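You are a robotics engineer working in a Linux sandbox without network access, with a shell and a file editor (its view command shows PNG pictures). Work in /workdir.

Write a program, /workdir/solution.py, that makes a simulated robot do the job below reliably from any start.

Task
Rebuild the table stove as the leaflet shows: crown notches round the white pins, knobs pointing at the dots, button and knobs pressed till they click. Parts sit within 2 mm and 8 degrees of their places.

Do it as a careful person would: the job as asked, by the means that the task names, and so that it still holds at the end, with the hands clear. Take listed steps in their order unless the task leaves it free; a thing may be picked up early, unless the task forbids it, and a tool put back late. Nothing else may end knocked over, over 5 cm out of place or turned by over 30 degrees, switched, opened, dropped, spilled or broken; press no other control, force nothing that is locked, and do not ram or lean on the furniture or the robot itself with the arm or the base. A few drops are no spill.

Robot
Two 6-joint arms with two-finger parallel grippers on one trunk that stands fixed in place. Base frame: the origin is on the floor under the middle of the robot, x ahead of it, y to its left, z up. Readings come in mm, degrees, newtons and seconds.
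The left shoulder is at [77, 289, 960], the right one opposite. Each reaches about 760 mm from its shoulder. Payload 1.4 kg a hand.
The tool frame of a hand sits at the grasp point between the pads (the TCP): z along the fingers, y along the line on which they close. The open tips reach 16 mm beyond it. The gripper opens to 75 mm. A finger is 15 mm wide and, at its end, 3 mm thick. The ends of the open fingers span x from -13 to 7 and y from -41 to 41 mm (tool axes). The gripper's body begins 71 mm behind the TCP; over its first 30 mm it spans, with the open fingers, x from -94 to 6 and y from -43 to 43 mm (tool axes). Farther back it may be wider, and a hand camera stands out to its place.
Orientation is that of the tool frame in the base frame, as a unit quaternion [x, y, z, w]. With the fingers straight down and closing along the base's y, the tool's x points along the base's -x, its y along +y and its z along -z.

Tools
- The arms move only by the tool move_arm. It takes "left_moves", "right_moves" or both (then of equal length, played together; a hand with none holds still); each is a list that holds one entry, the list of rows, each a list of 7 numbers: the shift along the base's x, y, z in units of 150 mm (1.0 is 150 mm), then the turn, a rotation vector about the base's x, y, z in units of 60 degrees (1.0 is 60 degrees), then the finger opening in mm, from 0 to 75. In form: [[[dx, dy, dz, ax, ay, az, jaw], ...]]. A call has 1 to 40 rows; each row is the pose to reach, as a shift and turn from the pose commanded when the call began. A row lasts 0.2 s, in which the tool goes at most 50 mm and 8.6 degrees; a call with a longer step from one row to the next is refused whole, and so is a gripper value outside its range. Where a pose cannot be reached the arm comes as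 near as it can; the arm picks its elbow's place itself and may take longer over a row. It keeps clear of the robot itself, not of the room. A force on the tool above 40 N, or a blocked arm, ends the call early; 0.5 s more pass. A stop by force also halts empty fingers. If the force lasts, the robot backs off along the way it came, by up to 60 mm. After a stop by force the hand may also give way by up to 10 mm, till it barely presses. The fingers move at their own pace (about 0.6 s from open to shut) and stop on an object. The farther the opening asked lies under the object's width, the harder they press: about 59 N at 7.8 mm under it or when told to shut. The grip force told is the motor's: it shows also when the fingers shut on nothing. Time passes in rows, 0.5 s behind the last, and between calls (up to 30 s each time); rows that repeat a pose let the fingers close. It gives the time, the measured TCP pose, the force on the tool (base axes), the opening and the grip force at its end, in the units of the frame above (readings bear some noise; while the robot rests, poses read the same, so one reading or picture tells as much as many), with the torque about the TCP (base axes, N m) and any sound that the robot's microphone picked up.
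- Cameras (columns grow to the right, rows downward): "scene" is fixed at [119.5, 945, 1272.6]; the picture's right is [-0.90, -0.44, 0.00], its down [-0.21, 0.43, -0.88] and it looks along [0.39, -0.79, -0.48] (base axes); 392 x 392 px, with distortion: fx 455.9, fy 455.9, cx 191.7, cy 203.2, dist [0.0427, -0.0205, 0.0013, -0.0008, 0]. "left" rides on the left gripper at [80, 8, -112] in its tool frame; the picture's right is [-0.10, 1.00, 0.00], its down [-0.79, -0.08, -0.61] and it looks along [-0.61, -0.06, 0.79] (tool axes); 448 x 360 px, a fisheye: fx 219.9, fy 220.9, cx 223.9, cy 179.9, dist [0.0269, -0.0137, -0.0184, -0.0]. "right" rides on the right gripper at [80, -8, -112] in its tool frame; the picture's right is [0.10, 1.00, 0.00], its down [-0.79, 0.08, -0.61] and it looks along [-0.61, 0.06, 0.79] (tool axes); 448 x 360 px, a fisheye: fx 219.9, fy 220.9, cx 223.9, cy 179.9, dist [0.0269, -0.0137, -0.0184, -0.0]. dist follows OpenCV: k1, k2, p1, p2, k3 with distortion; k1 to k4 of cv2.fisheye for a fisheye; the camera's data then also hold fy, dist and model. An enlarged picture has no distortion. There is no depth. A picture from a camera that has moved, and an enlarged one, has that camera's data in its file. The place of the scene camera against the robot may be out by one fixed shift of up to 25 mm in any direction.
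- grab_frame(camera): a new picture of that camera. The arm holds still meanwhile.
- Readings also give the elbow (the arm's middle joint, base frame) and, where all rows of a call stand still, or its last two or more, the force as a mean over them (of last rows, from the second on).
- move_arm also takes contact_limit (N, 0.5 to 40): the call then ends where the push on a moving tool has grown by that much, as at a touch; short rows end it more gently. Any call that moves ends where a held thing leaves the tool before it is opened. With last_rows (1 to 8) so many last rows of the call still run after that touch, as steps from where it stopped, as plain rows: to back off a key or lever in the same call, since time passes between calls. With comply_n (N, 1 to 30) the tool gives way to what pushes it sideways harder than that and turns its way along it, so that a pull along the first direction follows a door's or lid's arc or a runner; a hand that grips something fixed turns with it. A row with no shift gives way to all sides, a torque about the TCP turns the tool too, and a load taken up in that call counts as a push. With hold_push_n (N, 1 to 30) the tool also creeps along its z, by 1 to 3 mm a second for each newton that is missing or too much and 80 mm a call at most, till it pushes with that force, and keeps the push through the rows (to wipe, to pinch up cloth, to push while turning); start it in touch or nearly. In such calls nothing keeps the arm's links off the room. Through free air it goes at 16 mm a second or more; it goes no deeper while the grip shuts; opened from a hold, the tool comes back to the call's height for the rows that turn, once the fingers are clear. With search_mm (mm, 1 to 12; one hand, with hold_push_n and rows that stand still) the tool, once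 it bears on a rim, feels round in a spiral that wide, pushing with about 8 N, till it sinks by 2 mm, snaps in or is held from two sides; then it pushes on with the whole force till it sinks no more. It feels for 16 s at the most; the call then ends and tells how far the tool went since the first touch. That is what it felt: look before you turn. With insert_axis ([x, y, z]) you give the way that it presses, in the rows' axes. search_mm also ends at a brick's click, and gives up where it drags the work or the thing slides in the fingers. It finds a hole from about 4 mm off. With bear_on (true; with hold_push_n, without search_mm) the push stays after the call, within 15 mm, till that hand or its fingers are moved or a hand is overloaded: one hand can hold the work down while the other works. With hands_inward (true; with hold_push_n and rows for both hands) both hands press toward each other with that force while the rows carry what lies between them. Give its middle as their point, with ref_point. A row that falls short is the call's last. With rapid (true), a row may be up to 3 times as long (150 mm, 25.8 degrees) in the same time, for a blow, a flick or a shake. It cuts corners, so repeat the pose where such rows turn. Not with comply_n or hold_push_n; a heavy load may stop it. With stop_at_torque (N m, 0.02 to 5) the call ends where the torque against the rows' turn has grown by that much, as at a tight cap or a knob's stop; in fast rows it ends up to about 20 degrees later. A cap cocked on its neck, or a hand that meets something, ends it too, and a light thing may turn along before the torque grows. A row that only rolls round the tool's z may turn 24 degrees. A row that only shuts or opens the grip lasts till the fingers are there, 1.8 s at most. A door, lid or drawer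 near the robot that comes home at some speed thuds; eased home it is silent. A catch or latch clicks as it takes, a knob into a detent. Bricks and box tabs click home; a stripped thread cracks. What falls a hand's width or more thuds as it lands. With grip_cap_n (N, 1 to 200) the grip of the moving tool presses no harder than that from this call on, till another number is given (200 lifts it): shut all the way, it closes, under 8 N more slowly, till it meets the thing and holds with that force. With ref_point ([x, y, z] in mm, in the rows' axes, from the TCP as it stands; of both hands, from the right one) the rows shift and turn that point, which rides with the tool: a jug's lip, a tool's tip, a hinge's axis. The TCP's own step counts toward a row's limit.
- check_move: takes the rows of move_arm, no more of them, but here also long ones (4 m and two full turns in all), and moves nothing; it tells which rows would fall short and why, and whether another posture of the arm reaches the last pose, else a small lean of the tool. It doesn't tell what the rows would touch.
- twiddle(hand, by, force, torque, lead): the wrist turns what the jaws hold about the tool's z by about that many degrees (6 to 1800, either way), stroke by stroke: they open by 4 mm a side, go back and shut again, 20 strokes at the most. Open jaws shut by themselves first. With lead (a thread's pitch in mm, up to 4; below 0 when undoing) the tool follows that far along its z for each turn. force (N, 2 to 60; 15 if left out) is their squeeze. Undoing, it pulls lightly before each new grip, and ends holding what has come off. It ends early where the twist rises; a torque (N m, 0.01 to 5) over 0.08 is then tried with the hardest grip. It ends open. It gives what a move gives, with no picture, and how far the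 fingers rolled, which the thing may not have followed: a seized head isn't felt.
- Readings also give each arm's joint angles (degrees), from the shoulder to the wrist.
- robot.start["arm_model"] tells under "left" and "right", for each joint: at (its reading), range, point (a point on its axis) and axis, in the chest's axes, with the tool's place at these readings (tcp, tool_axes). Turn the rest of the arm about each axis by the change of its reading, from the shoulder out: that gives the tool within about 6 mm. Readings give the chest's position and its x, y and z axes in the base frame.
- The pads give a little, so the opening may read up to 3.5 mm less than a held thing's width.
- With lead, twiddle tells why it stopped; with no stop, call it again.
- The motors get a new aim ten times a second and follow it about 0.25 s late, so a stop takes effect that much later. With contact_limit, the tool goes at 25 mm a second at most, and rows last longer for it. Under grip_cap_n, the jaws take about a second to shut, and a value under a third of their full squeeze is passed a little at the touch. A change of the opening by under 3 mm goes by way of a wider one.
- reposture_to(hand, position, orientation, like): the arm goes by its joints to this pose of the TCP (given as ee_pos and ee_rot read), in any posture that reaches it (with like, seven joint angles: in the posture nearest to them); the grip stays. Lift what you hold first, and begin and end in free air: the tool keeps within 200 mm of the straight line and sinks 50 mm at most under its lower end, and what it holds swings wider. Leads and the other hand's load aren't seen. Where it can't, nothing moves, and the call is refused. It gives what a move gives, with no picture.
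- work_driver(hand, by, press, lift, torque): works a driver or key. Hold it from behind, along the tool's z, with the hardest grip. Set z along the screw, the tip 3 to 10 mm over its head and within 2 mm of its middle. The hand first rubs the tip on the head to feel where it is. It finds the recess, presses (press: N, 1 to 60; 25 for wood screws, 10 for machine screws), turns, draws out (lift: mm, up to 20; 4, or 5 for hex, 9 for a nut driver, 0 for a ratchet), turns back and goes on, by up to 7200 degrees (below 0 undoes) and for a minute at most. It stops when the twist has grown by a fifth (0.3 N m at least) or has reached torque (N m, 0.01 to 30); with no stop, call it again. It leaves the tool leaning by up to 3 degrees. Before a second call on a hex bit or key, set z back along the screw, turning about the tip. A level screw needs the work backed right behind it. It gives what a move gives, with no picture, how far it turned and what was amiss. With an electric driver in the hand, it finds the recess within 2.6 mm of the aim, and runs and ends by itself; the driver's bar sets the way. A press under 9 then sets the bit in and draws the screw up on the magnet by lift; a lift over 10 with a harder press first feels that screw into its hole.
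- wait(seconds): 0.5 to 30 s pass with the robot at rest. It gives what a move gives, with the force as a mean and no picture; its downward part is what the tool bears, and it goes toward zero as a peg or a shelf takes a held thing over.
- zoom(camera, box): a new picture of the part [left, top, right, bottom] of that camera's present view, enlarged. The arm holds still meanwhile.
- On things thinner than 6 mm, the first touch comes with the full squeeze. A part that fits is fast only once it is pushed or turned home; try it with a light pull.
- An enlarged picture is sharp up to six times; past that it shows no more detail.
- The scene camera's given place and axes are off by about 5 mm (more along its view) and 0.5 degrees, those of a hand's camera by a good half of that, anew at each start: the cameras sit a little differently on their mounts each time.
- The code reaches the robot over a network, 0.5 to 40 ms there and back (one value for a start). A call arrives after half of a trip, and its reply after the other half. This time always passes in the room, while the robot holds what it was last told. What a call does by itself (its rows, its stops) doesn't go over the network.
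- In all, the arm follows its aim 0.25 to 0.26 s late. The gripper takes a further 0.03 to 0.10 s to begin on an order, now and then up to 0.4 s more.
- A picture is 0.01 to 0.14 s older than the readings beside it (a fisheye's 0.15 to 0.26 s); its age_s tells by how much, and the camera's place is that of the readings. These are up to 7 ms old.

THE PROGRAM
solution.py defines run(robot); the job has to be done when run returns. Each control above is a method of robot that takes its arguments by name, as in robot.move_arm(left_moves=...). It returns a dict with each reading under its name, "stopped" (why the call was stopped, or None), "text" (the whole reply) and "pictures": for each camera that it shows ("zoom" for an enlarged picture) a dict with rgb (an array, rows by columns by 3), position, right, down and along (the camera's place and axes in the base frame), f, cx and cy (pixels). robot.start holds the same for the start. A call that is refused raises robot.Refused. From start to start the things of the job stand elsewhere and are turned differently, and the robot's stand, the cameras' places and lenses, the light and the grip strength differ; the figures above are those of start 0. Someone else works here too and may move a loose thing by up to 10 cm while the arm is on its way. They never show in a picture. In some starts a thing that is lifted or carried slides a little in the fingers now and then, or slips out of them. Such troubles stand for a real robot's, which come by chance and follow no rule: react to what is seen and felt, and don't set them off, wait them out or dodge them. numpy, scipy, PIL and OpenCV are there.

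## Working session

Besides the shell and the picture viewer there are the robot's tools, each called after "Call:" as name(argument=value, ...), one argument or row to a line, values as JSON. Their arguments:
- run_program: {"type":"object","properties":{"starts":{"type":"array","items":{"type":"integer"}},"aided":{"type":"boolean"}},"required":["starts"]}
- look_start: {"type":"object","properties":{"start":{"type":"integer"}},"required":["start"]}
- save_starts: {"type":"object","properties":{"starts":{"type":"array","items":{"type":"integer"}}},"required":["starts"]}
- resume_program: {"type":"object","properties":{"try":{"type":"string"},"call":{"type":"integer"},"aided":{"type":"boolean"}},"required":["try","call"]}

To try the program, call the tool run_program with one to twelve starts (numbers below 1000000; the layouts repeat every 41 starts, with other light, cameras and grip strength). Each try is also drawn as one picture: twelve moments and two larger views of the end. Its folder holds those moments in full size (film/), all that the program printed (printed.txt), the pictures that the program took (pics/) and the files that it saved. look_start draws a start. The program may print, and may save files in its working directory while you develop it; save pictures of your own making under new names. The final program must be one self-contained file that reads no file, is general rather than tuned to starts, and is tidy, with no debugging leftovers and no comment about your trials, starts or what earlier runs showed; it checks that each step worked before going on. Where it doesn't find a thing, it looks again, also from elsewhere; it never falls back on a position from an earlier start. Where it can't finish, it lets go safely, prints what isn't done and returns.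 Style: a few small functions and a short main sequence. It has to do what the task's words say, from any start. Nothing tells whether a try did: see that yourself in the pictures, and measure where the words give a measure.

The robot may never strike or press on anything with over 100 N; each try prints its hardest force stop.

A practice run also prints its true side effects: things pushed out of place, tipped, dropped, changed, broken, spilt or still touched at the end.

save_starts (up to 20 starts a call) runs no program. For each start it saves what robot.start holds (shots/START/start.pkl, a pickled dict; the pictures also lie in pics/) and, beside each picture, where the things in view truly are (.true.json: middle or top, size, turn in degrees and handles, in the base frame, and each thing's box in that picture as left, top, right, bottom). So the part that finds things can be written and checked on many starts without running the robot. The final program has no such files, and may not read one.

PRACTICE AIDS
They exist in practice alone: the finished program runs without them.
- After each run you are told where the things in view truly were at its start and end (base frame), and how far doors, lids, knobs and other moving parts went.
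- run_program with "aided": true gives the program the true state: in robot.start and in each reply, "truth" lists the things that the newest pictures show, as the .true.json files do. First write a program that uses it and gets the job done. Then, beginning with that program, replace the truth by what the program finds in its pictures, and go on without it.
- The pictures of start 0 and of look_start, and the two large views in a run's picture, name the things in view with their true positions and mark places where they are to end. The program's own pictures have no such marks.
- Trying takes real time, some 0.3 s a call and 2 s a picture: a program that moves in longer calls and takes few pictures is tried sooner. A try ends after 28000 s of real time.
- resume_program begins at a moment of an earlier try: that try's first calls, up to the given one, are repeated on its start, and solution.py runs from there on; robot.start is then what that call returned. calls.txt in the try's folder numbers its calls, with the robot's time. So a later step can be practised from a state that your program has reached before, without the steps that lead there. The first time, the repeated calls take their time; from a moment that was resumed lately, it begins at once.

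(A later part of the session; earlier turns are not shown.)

```bash
cd /workdir; cat src/s2_kin.py src/s9a_plan.py src/s4_things.py
```

```text
# ---------------------------------------------------------------- the arm's kinematics

UPPER_ARM, FOREARM, ELBOW_OFFSET = 264.0, np.hypot(245, 60), angle(60, 245)
JOINT_LOW = np.array([-140, -80, 29, -85, -84, -115])
JOINT_HIGH = np.array([140, 112, 168, 85, 84, 115])


def forward(foot, joints):
    """Tool pose for the six joint angles of the arm that stands at foot."""
    swing, shoulder, elbow, wrist, yaw, roll = np.moveaxis(joints, -1, 0)
    forearm, pitch = shoulder + elbow - ELBOW_OFFSET, shoulder + elbow + wrist - 90
    out = 20 + UPPER_ARM * sin(shoulder) + FOREARM * sin(forearm) + 74.2 * cos(pitch)
    up = UPPER_ARM * cos(shoulder) + FOREARM * cos(forearm) - 74.2 * sin(pitch)
    hand = turn("y", pitch) @ turn("z", yaw) @ turn("x", roll) @ turn("y", 90) @ shift(44, 0, 166.2)
    return shift(*foot) @ turn("z", swing) @ shift(out, 0, up) @ hand


def inverse(foot, tool):
    """Joint angles for a tool pose. Beyond its reach the elbow comes out straight, which is outside its limits."""
    x, y, z = np.moveaxis(apply(tool, [-44, 0, -166.2]) - foot, -1, 0)
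    swing = angle(y, x)
    hand = turn("z", -swing) @ tool
    pitch, yaw = angle(-hand[..., 2, 2], hand[..., 0, 2]), np.degrees(np.arcsin(np.clip(hand[..., 1, 2], -1, 1)))
    rest = turn("z", -yaw) @ turn("y", -pitch) @ hand
    out, up = np.hypot(x, y) - 20 - 74.2 * cos(pitch), z + 74.2 * sin(pitch)
    cosine = (out ** 2 + up ** 2 - UPPER_ARM ** 2 - FOREARM ** 2) / (2 * UPPER_ARM * FOREARM)
    bend = np.degrees(np.arccos(np.clip(cosine, -1, 1)))
    shoulder = angle(out, up) - angle(FOREARM * sin(bend), UPPER_ARM + FOREARM * cos(bend))
    elbow = bend + ELBOW_OFFSET
    roll = angle(rest[..., 2, 1], rest[..., 1, 1])
    return np.stack([swing, shoulder, elbow, pitch + 90 - shoulder - elbow, yaw, roll], -1)


def nudge(joints, way):
    """The change of the joints that shifts the tool by a short way, to first order."""
    return (inverse(-0.001 * way, forward(np.zeros(3), joints)) - joints) / 0.001


def sag(flaws, joints):
    """Errors of the joint readings: six offsets, and a give under the arm's weight."""
    _, shoulder, elbow, wrist, yaw, _ = np.moveaxis(joints, -1, 0)
    pitch = shoulder + elbow + wrist - 90
    at_wrist = cos(pitch) * (0.9 + 0.45 * cos(yaw))
    at_elbow = at_wrist + 4.7 * sin(shoulder + elbow - ELBOW_OFFSET)
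    at_shoulder = at_elbow + 7.7 * sin(shoulder)
    torques = np.stack([0 * yaw, at_shoulder, at_elbow, at_wrist, -0.45 * sin(pitch) * sin(yaw), 0 * yaw], -1)
    return flaws[:6] + torques * np.r_[0, flaws[6:10], 0]




# ---------------------------------------------------------------- choosing grips and stops

AZIMUTHS, TILTS = np.arange(5, 360, 10), np.arange(-180, 180, 5)
NEVER = 1000.0


@dataclass
class Leg:
    """One move of a part: to its "seat", to a "stop" where it can be gripped better, or to "turn" it over there."""
    cost: float
    way: str = None
    arm: Arm = None
    part: Part = None
    grip: np.ndarray = None     # the tool's pose in the part's frame
    goal: np.ndarray = None
    stove: np.ndarray = None    # the stove's pose as this arm has last seen it
    held: np.ndarray = None     # the part's pose in the tool frame, from the grip till the fingers open


def variants(kind):
    """Rows of a grip's offset from the axis, its rise over the waist, its added tilt, and what it costs."""
    if kind is SUPPORT:
        return np.array([(60.5, 0, 0, 0), (-60.5, 0, 0, 0)])
    return np.array([(0, 0, 0, 0), (0, 2, 2, 3), (0, 3.5, 3.5, 5.5),
                     (-5, 0, 0, 3), (-5, 2, 2, 4), (-5, 3.5, 3.5, 6), (-5, 3.3, 1.7, 6.5), (-5, 3, 0, 7)])


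def grips(kind):
    """Tool poses in a part's frame, by azimuth, variant and tilt.

    A pan support is held deep between the pads, at its near or its far corner. Any other part is held across its middle
    or, where room is short, with the very fingertips.
    """
    offsets, rises, extra, _ = variants(kind).T[..., None]
    sign = 1 if kind is SUPPORT else np.sign(TILTS)
    waists = np.where(abs(TILTS) > 90, min(kind.waist, kind.shape.height - 7), kind.waist) + rises
    hands = shift(sign * offsets, 0, waists) @ turn("y", 180 - TILTS - sign * extra) @ inv(shift(*kind.pinch))
    return turn("z", AZIMUTHS[:, None, None]) @ hands


def opening(kind):
    return kind.width + (16 if kind is SUPPORT else 10)


def hover(kind):
    return 80 if kind is SUPPORT else 55


def obliqueness(tools):
    """How far from the vertical the camera looks at the fingertips."""
    return lean(tools @ turn("y", 148))


def clearance_costs(bench, tools, gaps, terrain):
    """What poses of the hand cost: for coming near things, for leaning, for a blocked view, and for mishaps there."""
    tips = apply(tools, np.vstack([hand_points(gap)[:14] for gap in gaps]))
    rest = apply(tools, hand_points(max(gaps))[14:])
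    costs = np.square(2 * np.clip(terrain.depth(tips, 2).max(-1) + 1.5, 0, None)) + 0.4 * np.clip(terrain.depth(tips, 6).max(-1), 0, 30)
    costs += 2 * np.square(np.clip(terrain.depth(rest, 2).max(-1), 0, None)) + np.square(np.clip(terrain.depth(rest, 6).max(-1) + 6, 0, 5.5))
    costs += 0.1 * np.clip(terrain.depth(rest, 16).max(-1) + 15, 0, 30)
    costs += np.square((180 - lean(tools)) / 35) + 2 * (obliqueness(tools) / 75) ** 4
    costs += 8 * ~unhidden(apply(tools, [10, 0, 3]), apply(tools, EYE), terrain)
    costs[costs > 55] = NEVER
    for tool in bench.mishaps:
        costs += 5 * np.exp(-np.square((tools - tool)[..., :3, :] / [0.5, 0.5, 0.5, 30]).sum((-1, -2)))
    return costs


def reach_costs(arm, kind, tools):
    leeway, room = np.minimum(arm.leeway(tools), arm.leeway(raised(tools, hover(kind)))), arm.room(tools)
    costs = 6 * np.exp(-np.maximum(leeway, 0) / 5) + 15 * np.exp(-room / 8) + 2 * np.minimum(room, 0) ** 2
    return np.where((leeway > 1.5) & (room > -9), costs, NEVER)


def grip_costs(bench, kind, pose, terrain, first=None):
    """What the grips, or those of the first few variants, cost on a part at this pose, by arm and by grip."""
    tools = pose @ grips(kind)[:, :first]
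    downward, costs = lean(tools) > 97, np.full((2,) + tools.shape[:3], NEVER, np.float32)
    costs[:, downward] = (clearance_costs(bench, tools[downward], (kind.width, opening(kind)), terrain)
                          + [reach_costs(arm, kind, tools[downward]) for arm in bench.arms])
    return costs


def handicap(kind):
    """What a grip costs by itself. Fingertips that lean may squeeze a part out."""
    offsets, _, _, costs = variants(kind).T[..., None]
    if kind is SUPPORT:
        return NEVER * (AZIMUTHS[:, None, None] % 90 != 45)
    return costs + 12 * (offsets < 0) * sin(TILTS) ** 2


def by_spin(costs):
    """Grip costs by arm, by a turn of the part about its axis in steps of 10 degrees, and by grip."""
    return np.stack([np.roll(costs, -steps, 1) for steps in range(36)], 1)


def free_spots(bench, kind, terrain):
    """Some places, well apart, where the ground is flat and clear for a part."""
    ground, room = bench.ground(), disc(kind.shape.radius + 9)
    flat = cv2.dilate(terrain.heights, room) - cv2.erode(ground, room) < 1
    places = Terrain.places(ground)[::10, ::10][flat[::10, ::10]]
    places = places[(places[:, 0] > bench.boards[0][:, 0].min()) & (places[:, 0] < 620) & (places[:, 1] > -380) & (places[:, 1] < 560)]
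    spots = []
    for place in sorted(places, key=lambda place: np.hypot(place[0] - 330, place[1])):
        if all(norm(place - spot) > 38 + 0.12 * abs(place[1]) for spot in spots):
            spots.append(place)
    return spots[:40]


def stops(bench, kind, terrain):
    """Free spots, each with what the grips cost on a part that stands there."""
    return [(shift(*spot), grip_costs(bench, kind, shift(*spot), terrain, 1 + (kind is SUPPORT)))
            for spot in free_spots(bench, kind, terrain)]


def toppling(kind, rest):
    """What it costs to let a part go so that it topples to this lean: by the tool's tilt, and by the grip's."""
    off = abs((TILTS[:, None] - TILTS - rest + 180) % 360 - 180) / (30 if 90 in kind.rests and kind not in RINGS else 65)
    return np.where(off <= 1, 8 * off ** 2, NEVER)


def turn_over(bench, part, start, places):
    """The first leg of the cheapest way to get a part upright, by setting it down in other attitudes."""
    kind, hands = part.kind, np.array([costs[:, :, 0] for _, costs in places])     # by spot, arm, azimuth and tilt
    rests = (0,) if kind in RINGS else kind.rests + (-90,) * (90 in kind.rests)
    falls = np.array([toppling(kind, rest) for rest in rests])
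    later = np.full((len(rests), len(places), 1, 36, 1), NEVER)
    later[0] = hands.min((1, 2, 3), keepdims=True) / 2
    for _ in range(3):
        puts = hands + later
        onward = (puts.min((1, 3))[..., None] + falls[:, None]).min((0, 2))        # by arm and the grip's tilt
        for r, rest in enumerate(rests[1:], 1):
            picks = hands + np.roll(onward, rest // 5, 1)[:, None]
            later[r] = picks.min((1, 2, 3) if rest == 180 else (1, 3), keepdims=True) + 8
    totals = start + onward[:, None, None]
    k, *grip = np.unravel_index(totals.argmin(), totals.shape)
    ends = puts[:, :, k] + falls[:, None, None, :, grip[2]]
    r, spot, azimuth, tilt = np.unravel_index(ends.argmin(), ends.shape)
    leaning = TILTS[tilt] - TILTS[grip[2]]
    ahead = kind.width / 2 * (1 - cos(leaning - rests[r])) * np.sign(sin(rests[r] - leaning))
    goal = turn("z", AZIMUTHS[azimuth]) @ shift(ahead, 0, 0) @ laid(kind, turn("y", -leaning) @ turn("z", -AZIMUTHS[grip[0]]))
    return Leg(totals.min() + 10, "turn", bench.arms[k], part, grips(kind)[tuple(grip)], places[spot][0] @ goal)


def plan(bench, part, seat):
    """The first leg of the cheapest way to bring a part to its seat or, if there is none, off the stove."""
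    kind, terrain = part.kind, bench.terrain(without=part)
    if not kind.turns and lean(part.pose) < 50:     # a round part is turned so that some grips lie square to the stove
        part.pose = matched(part.pose, bench.stove @ turn("z", AZIMUTHS[0]))
    start = grip_costs(bench, kind, resting(bench, kind, part.pose), terrain) + handicap(kind)
    if lean(part.pose) > 50:
        return turn_over(bench, part, start, stops(bench, kind, terrain))

    def leg(way, goal, costs):
        totals = start[:, None] + costs
        k, steps, *grip = np.unravel_index(totals.argmin(), totals.shape)
        return Leg(totals.min(), way, bench.arms[k], part, grips(kind)[tuple(grip)], goal @ turn("z", 10 * steps))

    if not seat:
        return cheapest(leg("stop", pose, by_spin(costs)) for pose, costs in stops(bench, kind, terrain) if pose[2, 3] < STOVE_TOP)
    seated = by_spin(grip_costs(bench, kind, bench.stove @ seat.pose, terrain) + 6 * (obliqueness(grips(kind)) / 70) ** 8)
    seated += NEVER * (np.arange(36) * kind.turns % 36 > 0)[:, None, None, None]
    last = seated.min(1, keepdims=True) + handicap(kind)
    legs = [leg("seat", bench.stove @ seat.pose, seated)]
    if legs[0].cost > start.min() + last.min() + 4:
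        for pose, costs in stops(bench, kind, terrain):
            costs = by_spin(costs)
            legs.append(leg("stop", pose, costs + 3 + (costs + last).min((0, 2, 3, 4), keepdims=True)))
    return cheapest(legs)


def cheapest(legs):
    return min(legs, key=lambda leg: leg.cost)
# ---------------------------------------------------------------- the things of the job

TABLE, BOARD, STOVE_TOP = 740.0, 748.0, 802.0
BURNER_Y, SOCKET, STEM_X = 88.0, 45.0, -115.0
SOCKETS = np.array([(x * SOCKET, side * BURNER_Y + y * SOCKET, 3.5) for side in (1, -1) for x in (1, -1) for y in (1, -1)])
SOFT = None


def peg(radius, height, chamfer):
    return [(0, 0), (radius, 0), (radius, height - chamfer, SOFT), (radius - chamfer, height, SOFT), (0, height)]


def stove_shape(large_side):
    """The bare stove. Its frame lies on the top between the burners, with x toward the white pins."""
    bodies = [(x, y, [(0, 0), (7.3, 0), (7.3, 5.1, SOFT), (0, 5.1)]) for x, y, _ in SOCKETS]
    for side, radius, bore, pin in ((large_side, 21, 11.25, 25.1), (-large_side, 15.95, 8.3, 20.1)):
        y = side * BURNER_Y
        base = [(0, 0), (radius, 0), (radius, 13.1), (radius - 0.5, 13.6), (bore + 1.2, 13.6), (bore, 12.4),
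                (bore, 1, SOFT), (0, 1)]
        bodies += [(0, y, [(0, -1), (46.95, 0), (0, 0)]), (0, y, base), (pin, y, peg(1.8, 25, 1)),
                   (STEM_X, y, peg(2.9, 10.6, 1.2)), (-90.45, y, [(0, -1), (2.8, 0.1), (0, 0.1)])]
    border = np.array([(x, y, way) for x, way in ((-147.95, 180), (92.25, 0)) for y in range(-168, 169, 4)]
                      + [(x, y, way) for y, way in ((-180, -90), (180, 90)) for x in range(-136, 82, 4)])
    edge = [(-9, -8.2), (-0.8, -8.2, SOFT), (0, -7.4, SOFT), (0, -4, SOFT), (-1.2, -1.2, SOFT), (-4, 0, SOFT), (-9, 0)]
    return Shape(bodies + [(STEM_X, 0, peg(2.9, 10.6, 1.2))], plate=(border[:, :2], border[:, 2], edge))


def crown_shape(rim, spigot, hub, hole):
    profile = [(hole, 0), (spigot - 1.2, 0), (spigot, 1.2, SOFT), (spigot, 12, SOFT), (rim - 1, 12), (rim, 13), (rim, 20),
               (rim - 1, 21), (hub, 21, SOFT), (hub, 24.5), (hub - 1, 25.5), (hole, 25.5)]
    notch = [(rim - 1.2, 3, 21.05), (rim - 8, 3, 21.05), (rim - 8, -3, 21.05), (rim - 1.2, -3, 21.05)]
    return Shape([(0, 0, profile)], [notch], notch=3.3)


def ring_shape(rim, hole):
    return Shape([(0, 0, [(hole + 0.8, 0, SOFT), (rim - 0.5, 0, SOFT), (rim, 0.45), (rim, 10.55), (rim - 0.5, 11.05), (hole + 0.8, 11.05),
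                          (hole, 10.25), (hole, 0.8)])])


def cap_shape(rim, spigot):
    dome = [(0.7 * rim, 11, SOFT), (0.35 * rim, 11.8, SOFT), (0, 12)]
    return Shape([(0, 0, [(0, 0), (spigot - 1, 0), (spigot, 1), (spigot, 5.5, SOFT), (rim, 5.5), (rim, 10)] + dome)])


def support_shape():
    legs = [(2.75, [(x, y, 0), (x, y, 49.2), (0.47 * x, 0.47 * y, 50)]) for x in (SOCKET, -SOCKET) for y in (SOCKET, -SOCKET)]
    return Shape(wires=legs + [(2.8, [(63.65 * cos(a), 63.65 * sin(a), 19.9) for a in range(0, 361, 15)])])


def knob_shape():
    pointer = [(1, 1.2, 21.5), (13, 1.2, 21.5), (13, -1.2, 21.5), (1, -1.2, 21.5), (1, 1.2, 21.5)]
    profile = [(0, 10), (3.3, 10, SOFT), (3.3, 1.1, SOFT), (4.4, 0), (16.95, 0), (16.95, 4), (14.95, 6.1), (14, 18, SOFT),
               (12.45, 21), (0, 21)]
    return Shape([(0, 0, profile)], [pointer])


def button_shape():
    groove = [(9.02 * cos(a), 9.02 * sin(a), 12.2) for a in range(0, 361, 15)]
    profile = [(0, 10), (3.3, 10, SOFT), (3.3, 0), (8.57, 0, SOFT), (8.97, 0.4, SOFT), (8.97, 14.9, SOFT), (7, 17.05), (0, 17.05)]
    return Shape([(0, 0, profile)], [groove])


@dataclass(eq=False)
class Kind:
    name: str
    shape: Shape
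    colour: str
    width: float    # between the fingers
    waist: float    # height at which it is gripped
    turns: int      # in how many headings it fits its seat; 0 for any
    rests: tuple    # the leans at which it can lie
    count: int = 1
    pinch: tuple = (3, 0, 12)   # the point of the tool that goes to the waist

    @property
    def spin_leeway(self):
        """How far a fit may turn the part about its axis. A notch or pointer is too small to be found that way."""
        return 6 if self.turns > 1 else 0.03


CROWNS = [Kind("large crown", crown_shape(28.95, 11, 14.95, 7.95), "grey", 58, 15, 1, (0, 180)),
          Kind("small crown", crown_shape(23.95, 8, 9.95, 4.95), "grey", 48, 15, 1, (0, 180))]
RINGS = [Kind("large flame ring", ring_shape(21.45, 15.45), "brass", 42, 7.2, 0, (0, 90)),
         Kind("small flame ring", ring_shape(16.47, 10.46), "brass", 32, 7.2, 0, (0, 90))]
CAPS = [Kind("large cap", cap_shape(26.05, 14.9), "black", 52, 7.2, 0, (0, 180)),
        Kind("small cap", cap_shape(21, 9.9), "black", 42, 7.2, 0, (0, 180))]
SUPPORT = Kind("pan support", support_shape(), "black", 5.6, 45, 4, (0,), 2, (0, 0, 0))
KNOB = Kind("knob", knob_shape(), "black", 28, 12, 1, (0, 90, 180), 2)
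BUTTON = Kind("button", button_shape(), "red", 18, 10, 0, (0, 90, 180))
CONTROLS = [KNOB, BUTTON]
KINDS = CROWNS + RINGS + CAPS + [SUPPORT] + CONTROLS


def finger_hulls(gap):
    """Corner points, in the tool frame, of convex pieces that enclose the fingers and the gripper's body."""
    levels = [(16.5, -1.5, 3.2), (-14, -16, 9), (-45, -42, 22), (-66, -75, 28)]
    rings = {side: [[(x, side * (gap / 2 + y), z) for x in (7.5, back) for y in (0, thick)] for z, back, thick in levels]
             for side in (1, -1)}
    body = [(x, y, z) for x in (8, -94) for y in (-65, 65) for z in (-64, -110)]
    return [np.array(a + b) for ring in rings.values() for a, b in zip(ring, ring[1:])] + [np.array(body)]


def hand_points(gap):
    """Points on the hand's outside, in the tool frame, too close for a wire to pass. The first fourteen are the fingertips."""
    levels = [(16, 3), (9, 2), (2, 2)] + [(z, 3 - z // 20 if z % 12 == 2 else 1) for z in range(-2, -59, -4)]
    finger = [(x, 1.5 + 0.26 * (16 - z) * min((16 - z) / 30, 1), z)
              for z, count in levels for x in np.linspace(-1 - 0.93 * (16 - z), 7, count)]
    fingers = [(x, side * (gap / 2 + y), z) for x, y, z in finger for side in (1, -1)]
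    body = [(x, y, -71 if x > -100 else -62) for x in (-103, *range(-74, 7, 20)) for y in range(-50, 51, 20)]
    wrist = [(-44 + x, y, z) for z in (-120, -180, -240) for x, y in ((40, 0), (0, 42), (0, -42), (-60, 0))]
    camera = [(x, y, z) for x, z in ((89, -104), (70, -119), (104, -124)) for y in (-20, 0, 20)] + [(35, 0, -122)]
    return np.array(fingers + body + wrist + camera, float)


EYE = (80, 0, -112)
HAND_BALLS = np.array([(-43, 0, -73, 82), (89, 0, -118, 29), (-10, 36, -17, 32), (-10, -36, -17, 32)])   # middle, radius


def block(x0, x1, y0, y1, top):
    return np.array([(x0, y0, top), (x1, y0, top), (x1, y1, top), (x0, y1, top)], float)


ROBOT_BASE = [block(0, 165, -420, 420, 850), block(0, 120, 245, 355, 1020), block(0, 120, -355, -245, 1020)]


def behind_stove(x, y):
    """Roughly where the middle of the leaflet's lower edge is, the stove's box being at x, y."""
    return shift(x + 195, y - 15, TABLE)


def leaflet_border(margin):
    """Points round the leaflet's sheet, which leans back, at this distance outside its edge."""
    corners = np.array([(-1, -1), (1, -1), (1, 1), (-1, 1)]) * [148.5 + margin, 210 + margin] + [148.5, 0]
    up, y = np.linspace(corners, np.roll(corners, 1, 0), 18, endpoint=False).reshape(-1, 2).T
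    return np.c_[up * sin(28), y, 2 + up * cos(28)]


def surroundings(x, y, doubt=0, leaflet=None):
    """What stands round a stove at x, y: the robot's base, the walls, and the leaflet or a wide zone for it."""
    leaflet, front, side = (behind_stove(x, y), 50, 265 + doubt) if leaflet is None else (leaflet, 22, 218)
    sheet = [apply(leaflet, block(0.53 * z - front, 240, -side, side, z + 14)) for z in range(0, 266, 14)]
    return ROBOT_BASE + sheet + [block(0, 960, -800, y - 730 + doubt / 2, 2000), block(x + 420, 960, -800, 800, 2000)]


class Terrain:
    """A height map, in cells of 2 mm, of all that the hand has to keep off.

    Each obstacle is a set of points, whose hull and top count. They stand on the ground, a height or a map of heights.
    """
    SIZE = (480, 800)

    def __init__(self, obstacles, ground=TABLE):
        heights = np.zeros(self.SIZE, np.float32)
        for points in sorted(obstacles, key=lambda points: points[:, 2].max()):
            cv2.fillConvexPoly(heights, cv2.convexHull(self.cells(points)[:, ::-1].copy()), float(points[:, 2].max()))
        self.heights = np.maximum(heights, ground).astype(np.float32)
        self.widened = {margin: cv2.dilate(self.heights, disc(margin + 1)) for margin in (2, 6, 16)}

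    @classmethod
    def cells(cls, points):
        return np.clip(np.round((points[..., :2] + [0, 800]) / 2), 0, np.array(cls.SIZE) - 1).astype(np.int32)

    @classmethod
    def places(cls, height):
        return np.stack(np.broadcast_arrays(*(2.0 * np.indices(cls.SIZE) - [[[0]], [[800]]]), height), -1)

    def depth(self, points, margin):
        """How deep points lie in the obstacles, these being widened by a margin of 2, 6 or 16 mm."""
        i, j = np.moveaxis(self.cells(points), -1, 0)
        return self.widened[margin][i, j] - points[..., 2]


def disc(diameter):
    return cv2.getStructuringElement(cv2.MORPH_ELLIPSE, (int(diameter) | 1,) * 2)
```

```bash
cd /workdir; sed -n 1,312p src/s9b_act.py
```

```text
# ---------------------------------------------------------------- measuring from close by

def outline(kind, pose, margin):
    """Points round a part, for aiming the camera."""
    return apply(pose, np.vstack([circle(0, 0, z, kind.shape.radius + margin) for z in (-margin / 2, kind.shape.height + margin / 2)]))


def track(view, kind, pose, play, axis=None):
    """Fits a part that should lie within play of a pose, and level unless its axis is given."""
    def merit(fit):
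        return fit.score - (0 if axis is None else 0.015 * lean(inv(pose) @ fit.pose))

    leeway = (4, 4, kind.spin_leeway, 3, 3, 3)
    fit = closest(refine(view, kind.shape, pose, (4, 3, 2, 2), leeway), close_in(view, kind.shape, pose, leeway))
    if fit.score < 0.72:
        tilts = from_twist(np.array([(a, b, 0, 0, 0, 0) for a in (0, -9, 9) for b in (0, -9, 9)], float))
        fit = max(fit, best_fit(view, kind, pose @ tilts, play), key=merit)
    if fit.score < 0.5:
        aside = [close_in(view, kind.shape, shift(*step) @ pose, leeway) for step in circle(0, 0, 0, 3.5)[::2]]
        along = [best_fit(view, kind, shift(*step * unit(pose[:3, 3] - view.eye)) @ pose[None], play) for step in (play, -play)]
        fit = max(fit, *aside, *along, key=merit)
    fit.pose = matched(fit.pose, pose, kind.turns * (kind.turns > 1))
    fit = steadied(view, kind, fit, axis)
    fit = right_side_up(view, kind, fit) if axis is None else fit
    return headed(view, kind, fit, 0.2) if facing(view, kind, fit.pose) > cos(55) else fit


def measure_loose(bench, arm, part):
    """Measures a part that lies before the hand. A poorer fit will do if it agrees with the last one."""
    view = arm.look(outline(part.kind, part.pose, 14))
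    hide_by_stove(bench, view, part.middle)
    for other in bench.parts:
        if not other.seat and norm(other.pose[:3, 3] - view.eye) < norm(part.pose[:3, 3] - view.eye) - 20:
            view.cover(hulls_of(other.kind, other.pose))
    fit = track(view, part.kind, part.pose, 14)
    if belief(view, part.kind, fit) < (0.58 if apart(fit.pose, part.pose)[0] < 2.5 else 0.7):
        raise Mishap(f"the {part.kind.name} is not where it lay")
    part.pose = fit.pose


def holds(arm, kind):
    return arm.jaw == 0 and max(0.5 * kind.shape.height * (kind is not SUPPORT), 1.2) < arm.gap < kind.width + 12


def swung(leg, degrees):
    """A held part's poses in the tool frame, should it swing between the pads by these angles."""
    pinch = shift(*leg.part.kind.pinch)
    return pinch @ turn("y", degrees) @ inv(pinch) @ leg.held


def measure_held(leg):
    """Measures how a part lies in the fingers."""
    arm, kind = leg.arm, leg.part.kind
    if not holds(arm, kind):
        raise Dropped
    view = arm.look(outline(kind, arm.tool @ leg.held, 6))
    pose = arm.tool @ leg.held
    fit = track(view, kind, pose, 6, pose[:3, 2])
    if fit.score < 0.5:
        likeliest = best_fit(view, kind, arm.tool @ swung(leg, np.arange(-60, 61, 10)), 10).pose
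        fit = closest(fit, track(view, kind, likeliest, 3, pose[:3, 2]))
    if fit.score < 0.3:
        raise Mishap(f"the {kind.name} can't be made out in the fingers")
    leg.held = inv(arm.tool) @ fit.pose


def seat_seen(bench, leg, seat, pose):
    """Measures the stove round a seat, the part being at this pose. Returns where the part has to go."""
    view = leg.arm.look(apply(bench.stove @ seat.pose, circle(0, 0, 0, 110)))
    view.cover(hulls_of(seat.kind, pose))
    shape, fits = Assembly(bench.built(), seat.pose[:3, 3], 220), []
    for play in (0, 3, 6, 12) if leg.stove is not None else (3, 0, 6, 12):
        guess = bench.stove if leg.stove is None else leg.stove
        guess = search(view, shape, guess[None], play)[0] if play else guess
        fits.append(close_in(view, shape, guess, (0.7, 0.7, 1, 4, 4, 3), bench.stove))
        if fits[-1].score > 0.6:
            break
    if closest(*fits).score < 0.3:
        raise Mishap("the stove is not where it stood")
    leg.stove = closest(*fits).pose
    return leg.stove @ inv(bench.stove) @ leg.goal


def misplacement(bench, leg):
    """A fitted part's tilt and turn against its seat, its shift across and along the camera's view, and its fit's doubt.

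    The shift along the view is told by the part's size in the picture, so it counts less if that is small.
    """
    kind, view = leg.part.kind, leg.arm.look(outline(leg.part.kind, leg.part.pose, 12))
    fit = track(view, kind, leg.part.pose, 8)
    goal = seat_seen(bench, leg, leg.part.seat, fit.pose)
    turned = to_twist(inv(goal) @ matched(fit.pose, goal, kind.turns))
    off, ray = apply(fit.pose, kind.shape.middle) - apply(goal, kind.shape.middle), view.eye - goal[:3, 3]
    along = abs(off @ unit(ray)) * min(1, 12 * kind.shape.radius / norm(ray))
    return np.array([norm(turned[:2]), abs(turned[2]), norm(np.cross(off, unit(ray))), along, 1 - fit.score])


def sits_right(bench, leg):
    return all(misplacement(bench, leg) < (6, 5.5, 2.4, 4.5, 0.7))


# ---------------------------------------------------------------- looking the stove over

def find_stove_again(bench):
    """Looks for the stove from above, in case it was pushed."""
    shape, eyes = Assembly(bench.built(), np.zeros(3), 300), []
    for _ in range(2):
        view = close_up(bench, bench.stove[:3, 3], 300, eyes)
        poses = search(view, shape, bench.stove @ turn("z", np.arange(-24, 25, 1.5)), 120)[:3]
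        fit = closest(*(close_in(view, shape, pose, (0.7, 0.7, 2, 5, 5, 3)) for pose in [bench.stove, *poses]))
        if fit.score > 0.4:
            if apart(fit.pose, bench.stove)[0] > 5 or apart(fit.pose, bench.stove)[1] > 1.5:
                bench.stove = shift(*fit.pose[:2, 3], STOVE_TOP) @ turn("z", heading(fit.pose))
            break
        eyes.append(view.eye)
    for part in bench.fitted(bench.seats):
        part.pose = bench.stove @ part.seat.pose


def shows_under(arm, ring, cap):
    """Whether the brass of a flame ring shows under its cap."""
    view = arm.look(outline(cap.kind, cap.pose, 12))
    pose = track(view, cap.kind, cap.pose, 8).pose
    view.cover(hulls_of(cap.kind, pose))
    return colour_share(view, ring.kind, pose @ inv(cap.seat.pose) @ ring.seat.pose) > 0.15


def still_fitted(bench, part):
    """Whether a part is on its seat. If a first look says no, two from other sides must say yes. What is covered is trusted."""
    caps, eyes = [other for other in bench.fitted_over(part.seat) if other.kind in CAPS], []

    def looks_right():
        arm = go_over(bench, part.middle, eyes, aslant=True)
        eyes.append(apply(arm.tool, EYE))
        return shows_under(arm, part, caps[0]) if caps else sits_right(bench, Leg(0, arm=arm, part=part, goal=part.pose))

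    covered = bench.in_the_way(part.seat) or (part.kind in CROWNS and bench.fitted_over(part.seat))
    return bool(covered) or looks_right() or (looks_right() and looks_right())


def review(bench):
    """Checks the stove and all that is fitted to it. A part that has come off is fitted anew, and so is all above it."""
    find_stove_again(bench)
    look_for_lost(bench)
    for part in bench.fitted(bench.seats[::-1]):
        if not still_fitted(bench, part):
            print(f"The {part.kind.name} has come off its seat.")
            for other in bench.fitted_over(part.seat):
                other.seat = None
            bench.forget(part)
            look_for_lost(bench)
    bench.doubted = False


# ---------------------------------------------------------------- picking up and setting down

def backed_off(tool, distance):
    """The tool's pose drawn back, as steeply as the plane between its fingers allows."""
    return shift(*distance * unit(np.array([0, 0, 1]) - tool[2, 1] * tool[:3, 1])) @ tool


def lower(arm, target):
    """Slides gently to the target, till it is there or something holds the hand up. Returns by how much it fell short."""
    for _ in range(4):
        before = arm.tool[2, 3] - target[2, 3]
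        touched = arm.slide(target, 4, contact_limit=16)["stopped"]
        short = arm.tool[2, 3] - target[2, 3]
        if apart(arm.tool, target)[0] < 0.9 or short > max(1.5, before - 0.5) or (short > 4.5 and not touched):
            break
    return short


def let_go(leg, distance):
    """Opens the fingers and draws the hand back."""
    arm, part = leg.arm, leg.part
    if leg.held is not None:
        part.pose, leg.held = arm.tool @ leg.held, None
    arm.set_jaw(max(opening(part.kind), arm.gap + 8 * (arm.jaw == 0)), 2)
    arm.slide(backed_off(arm.tool, distance))


def hidden_by_base(part, tool):
    """How far the tool has to go ahead till the robot's base no longer hides a part from its camera."""
    front, side, top = ROBOT_BASE[0].max(0)
    eye, edge = apply(tool, EYE), part.middle - [min(part.kind.shape.radius, 30) + 6, 0, 0]
    share = (eye[2] - top) / (eye[2] - edge[2])
    x, y, _ = eye + share * (edge - eye)
    return np.clip((front - x) / (1 - share), 0, 70) if 0 < share < 1 and abs(y) < side + 20 else 0


def approach(bench, leg):
    """Brings the open fingers just over a part, measuring it on the way. False if it lies otherwise than planned."""
    arm, part, planned = leg.arm, leg.part, leg.part.pose

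    def over(distance):
        return backed_off(part.pose @ leg.grip, distance)

    bench.use(arm)
    arm.jaw, ahead = opening(part.kind), hidden_by_base(part, over(hover(part.kind)))
    if not arm.travel(shift(ahead, 0, ahead) @ over(hover(part.kind)), bench.terrain()):
        raise Mishap(f"the hand didn't get to the {part.kind.name}")
    measure_loose(bench, arm, part)
    distance, turned = apart(part.pose, planned)
    if distance > (9 if reach_costs(arm, part.kind, over(0)) < NEVER else 2) or turned > 7:
        return False
    if ahead:
        arm.settle(over(hover(part.kind)))
    if lower(arm, over(24)) > 4:
        raise Mishap(f"the hand didn't get down to the {part.kind.name}")
    if part.kind is not SUPPORT and not hidden_by_base(part, arm.tool):
        measure_loose(bench, arm, part)
    lower(arm, over(21))
    return apart(part.pose, planned)[1] < 15


def pick(leg):
    """Grips and lifts the part under the fingers."""
    arm, part, kind = leg.arm, leg.part, leg.part.kind
    to_spare = np.clip(0.75 * (kind.shape.height - apply(leg.grip, kind.pinch)[2]), 1.8, 5)
    if lower(arm, part.pose @ leg.grip) < to_spare:
        arm.set_jaw(0)
    if not holds(arm, kind):
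        raise Mishap(f"the fingers missed the {kind.name}")
    leg.held = inv(arm.tool) @ part.pose
    arm.slide(raised(arm.tool, hover(kind)))
    if not holds(arm, kind):
        raise Dropped


def has_room(bench, leg):
    """Whether the hand can bring its part to the goal, the part having perhaps swung in the fingers."""
    tool = leg.goal @ inv(leg.held)
    depth = bench.terrain(without=leg.part).depth(apply(tool, hand_points(leg.arm.gap)[14:]), 6).max()
    return leg.arm.leeway(tool) > -1 and (lean(leg.grip @ leg.held) < 6 or depth < 2)


def final_pose(bench, leg):
    """The tool's pose with its part on the goal. Where there is no room for that, the part is put there as it hangs."""
    if has_room(bench, leg):
        return leg.goal @ inv(leg.held)
    tool, points = leg.goal @ leg.grip, leg.part.kind.shape.points
    return raised(tool, max(apply(leg.goal, points)[:, 2].min() - apply(tool @ leg.held, points)[:, 2].min(), 0))


def carry(bench, leg, height):
    """Takes a held part to some height over its goal, and measures it there."""
    load = apply(swung(leg, [-12, 0, 12]), leg.part.kind.shape.points[::7])
    arrived = leg.arm.travel(raised(final_pose(bench, leg), height), bench.terrain(without=leg.part), load)
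    measure_held(leg)
    if not arrived:
        raise Mishap(f"the hand didn't get there with the {leg.part.kind.name}")


def set_down(bench, leg):
    """Lowers a held part till it bears on the ground at its goal."""
    tool = final_pose(bench, leg)
    leg.arm.settle(raised(tool, 8))
    leg.arm.slide(raised(tool, -4), 3)


def put_back(bench, leg, origin):
    """Takes a part that is still held to where it came from."""
    leg.goal = origin
    leg.arm.slide(raised(leg.arm.tool, 30))
    with suppress(*MISHAPS):
        carry(bench, leg, 45)
    if holds(leg.arm, leg.part.kind):
        set_down(bench, leg)


# ---------------------------------------------------------------- fitting parts to the stove

def aim(bench, leg, seat):
    """Brings a held part right over its seat; it is set level before it comes near. Returns the tool's pose for the seated part."""
    arm = leg.arm
    for _ in range(6):
        if not has_room(bench, leg):
            raise Mishap(f"the {seat.kind.name} has turned too far in the fingers")
        target = seat_seen(bench, leg, seat, arm.tool @ leg.held) @ inv(leg.held)
        aside, (distance, turned) = norm((arm.tool - target)[:2, 3]), apart(arm.tool, raised(target, seat.depth + 4))
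        arm.settle(raised(target, seat.depth + (4 if turned < 5 else hover(seat.kind) - 30)), 8, 0.5)
        if aside < 1.2 and distance < 4 and turned < 2:
            break
        measure_held(leg)
    if turned >= 5:
        raise Mishap(f"the {seat.kind.name} keeps turning in the fingers")
    return target


def insert(arm, target, seat):
    """Lowers a part by 9 mm from the rim of its seat; where it catches, tries all round. Returns at which try it went in."""
    above = arm.aim
    for count, (x, y, _) in enumerate(np.vstack([np.zeros(3), circle(0, 0, 0, 1.7)[::3], circle(0, 0, 0, 3.2)[1::2]]), 1):
        if x or y:
            arm.settle(shift(x, y, seat.depth + 3) @ target, 4, 0.6)
        arm.slide(shift(x, y, seat.depth - 9) @ target, 2.5)
        *aside, high = (arm.tool - shift(x, y, 0) @ target)[:3, 3]
        if high + max(norm(aside) - 2, 0) / 2 < max(seat.depth - 3.3, 1.8):
            return count
        arm.play(np.array([above] * 2))
    return None


def clicked(arm):
    """Whether a catch was heard to take, and not to come undone since."""
    return max(arm.sounds.rfind("snap"), arm.sounds.rfind("click")) > arm.sounds.rfind("pop")


def press(arm, target, seat):
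    """Pushes an inserted part home, a knob or the button till it clicks, and eases off. Whether that worked."""
```

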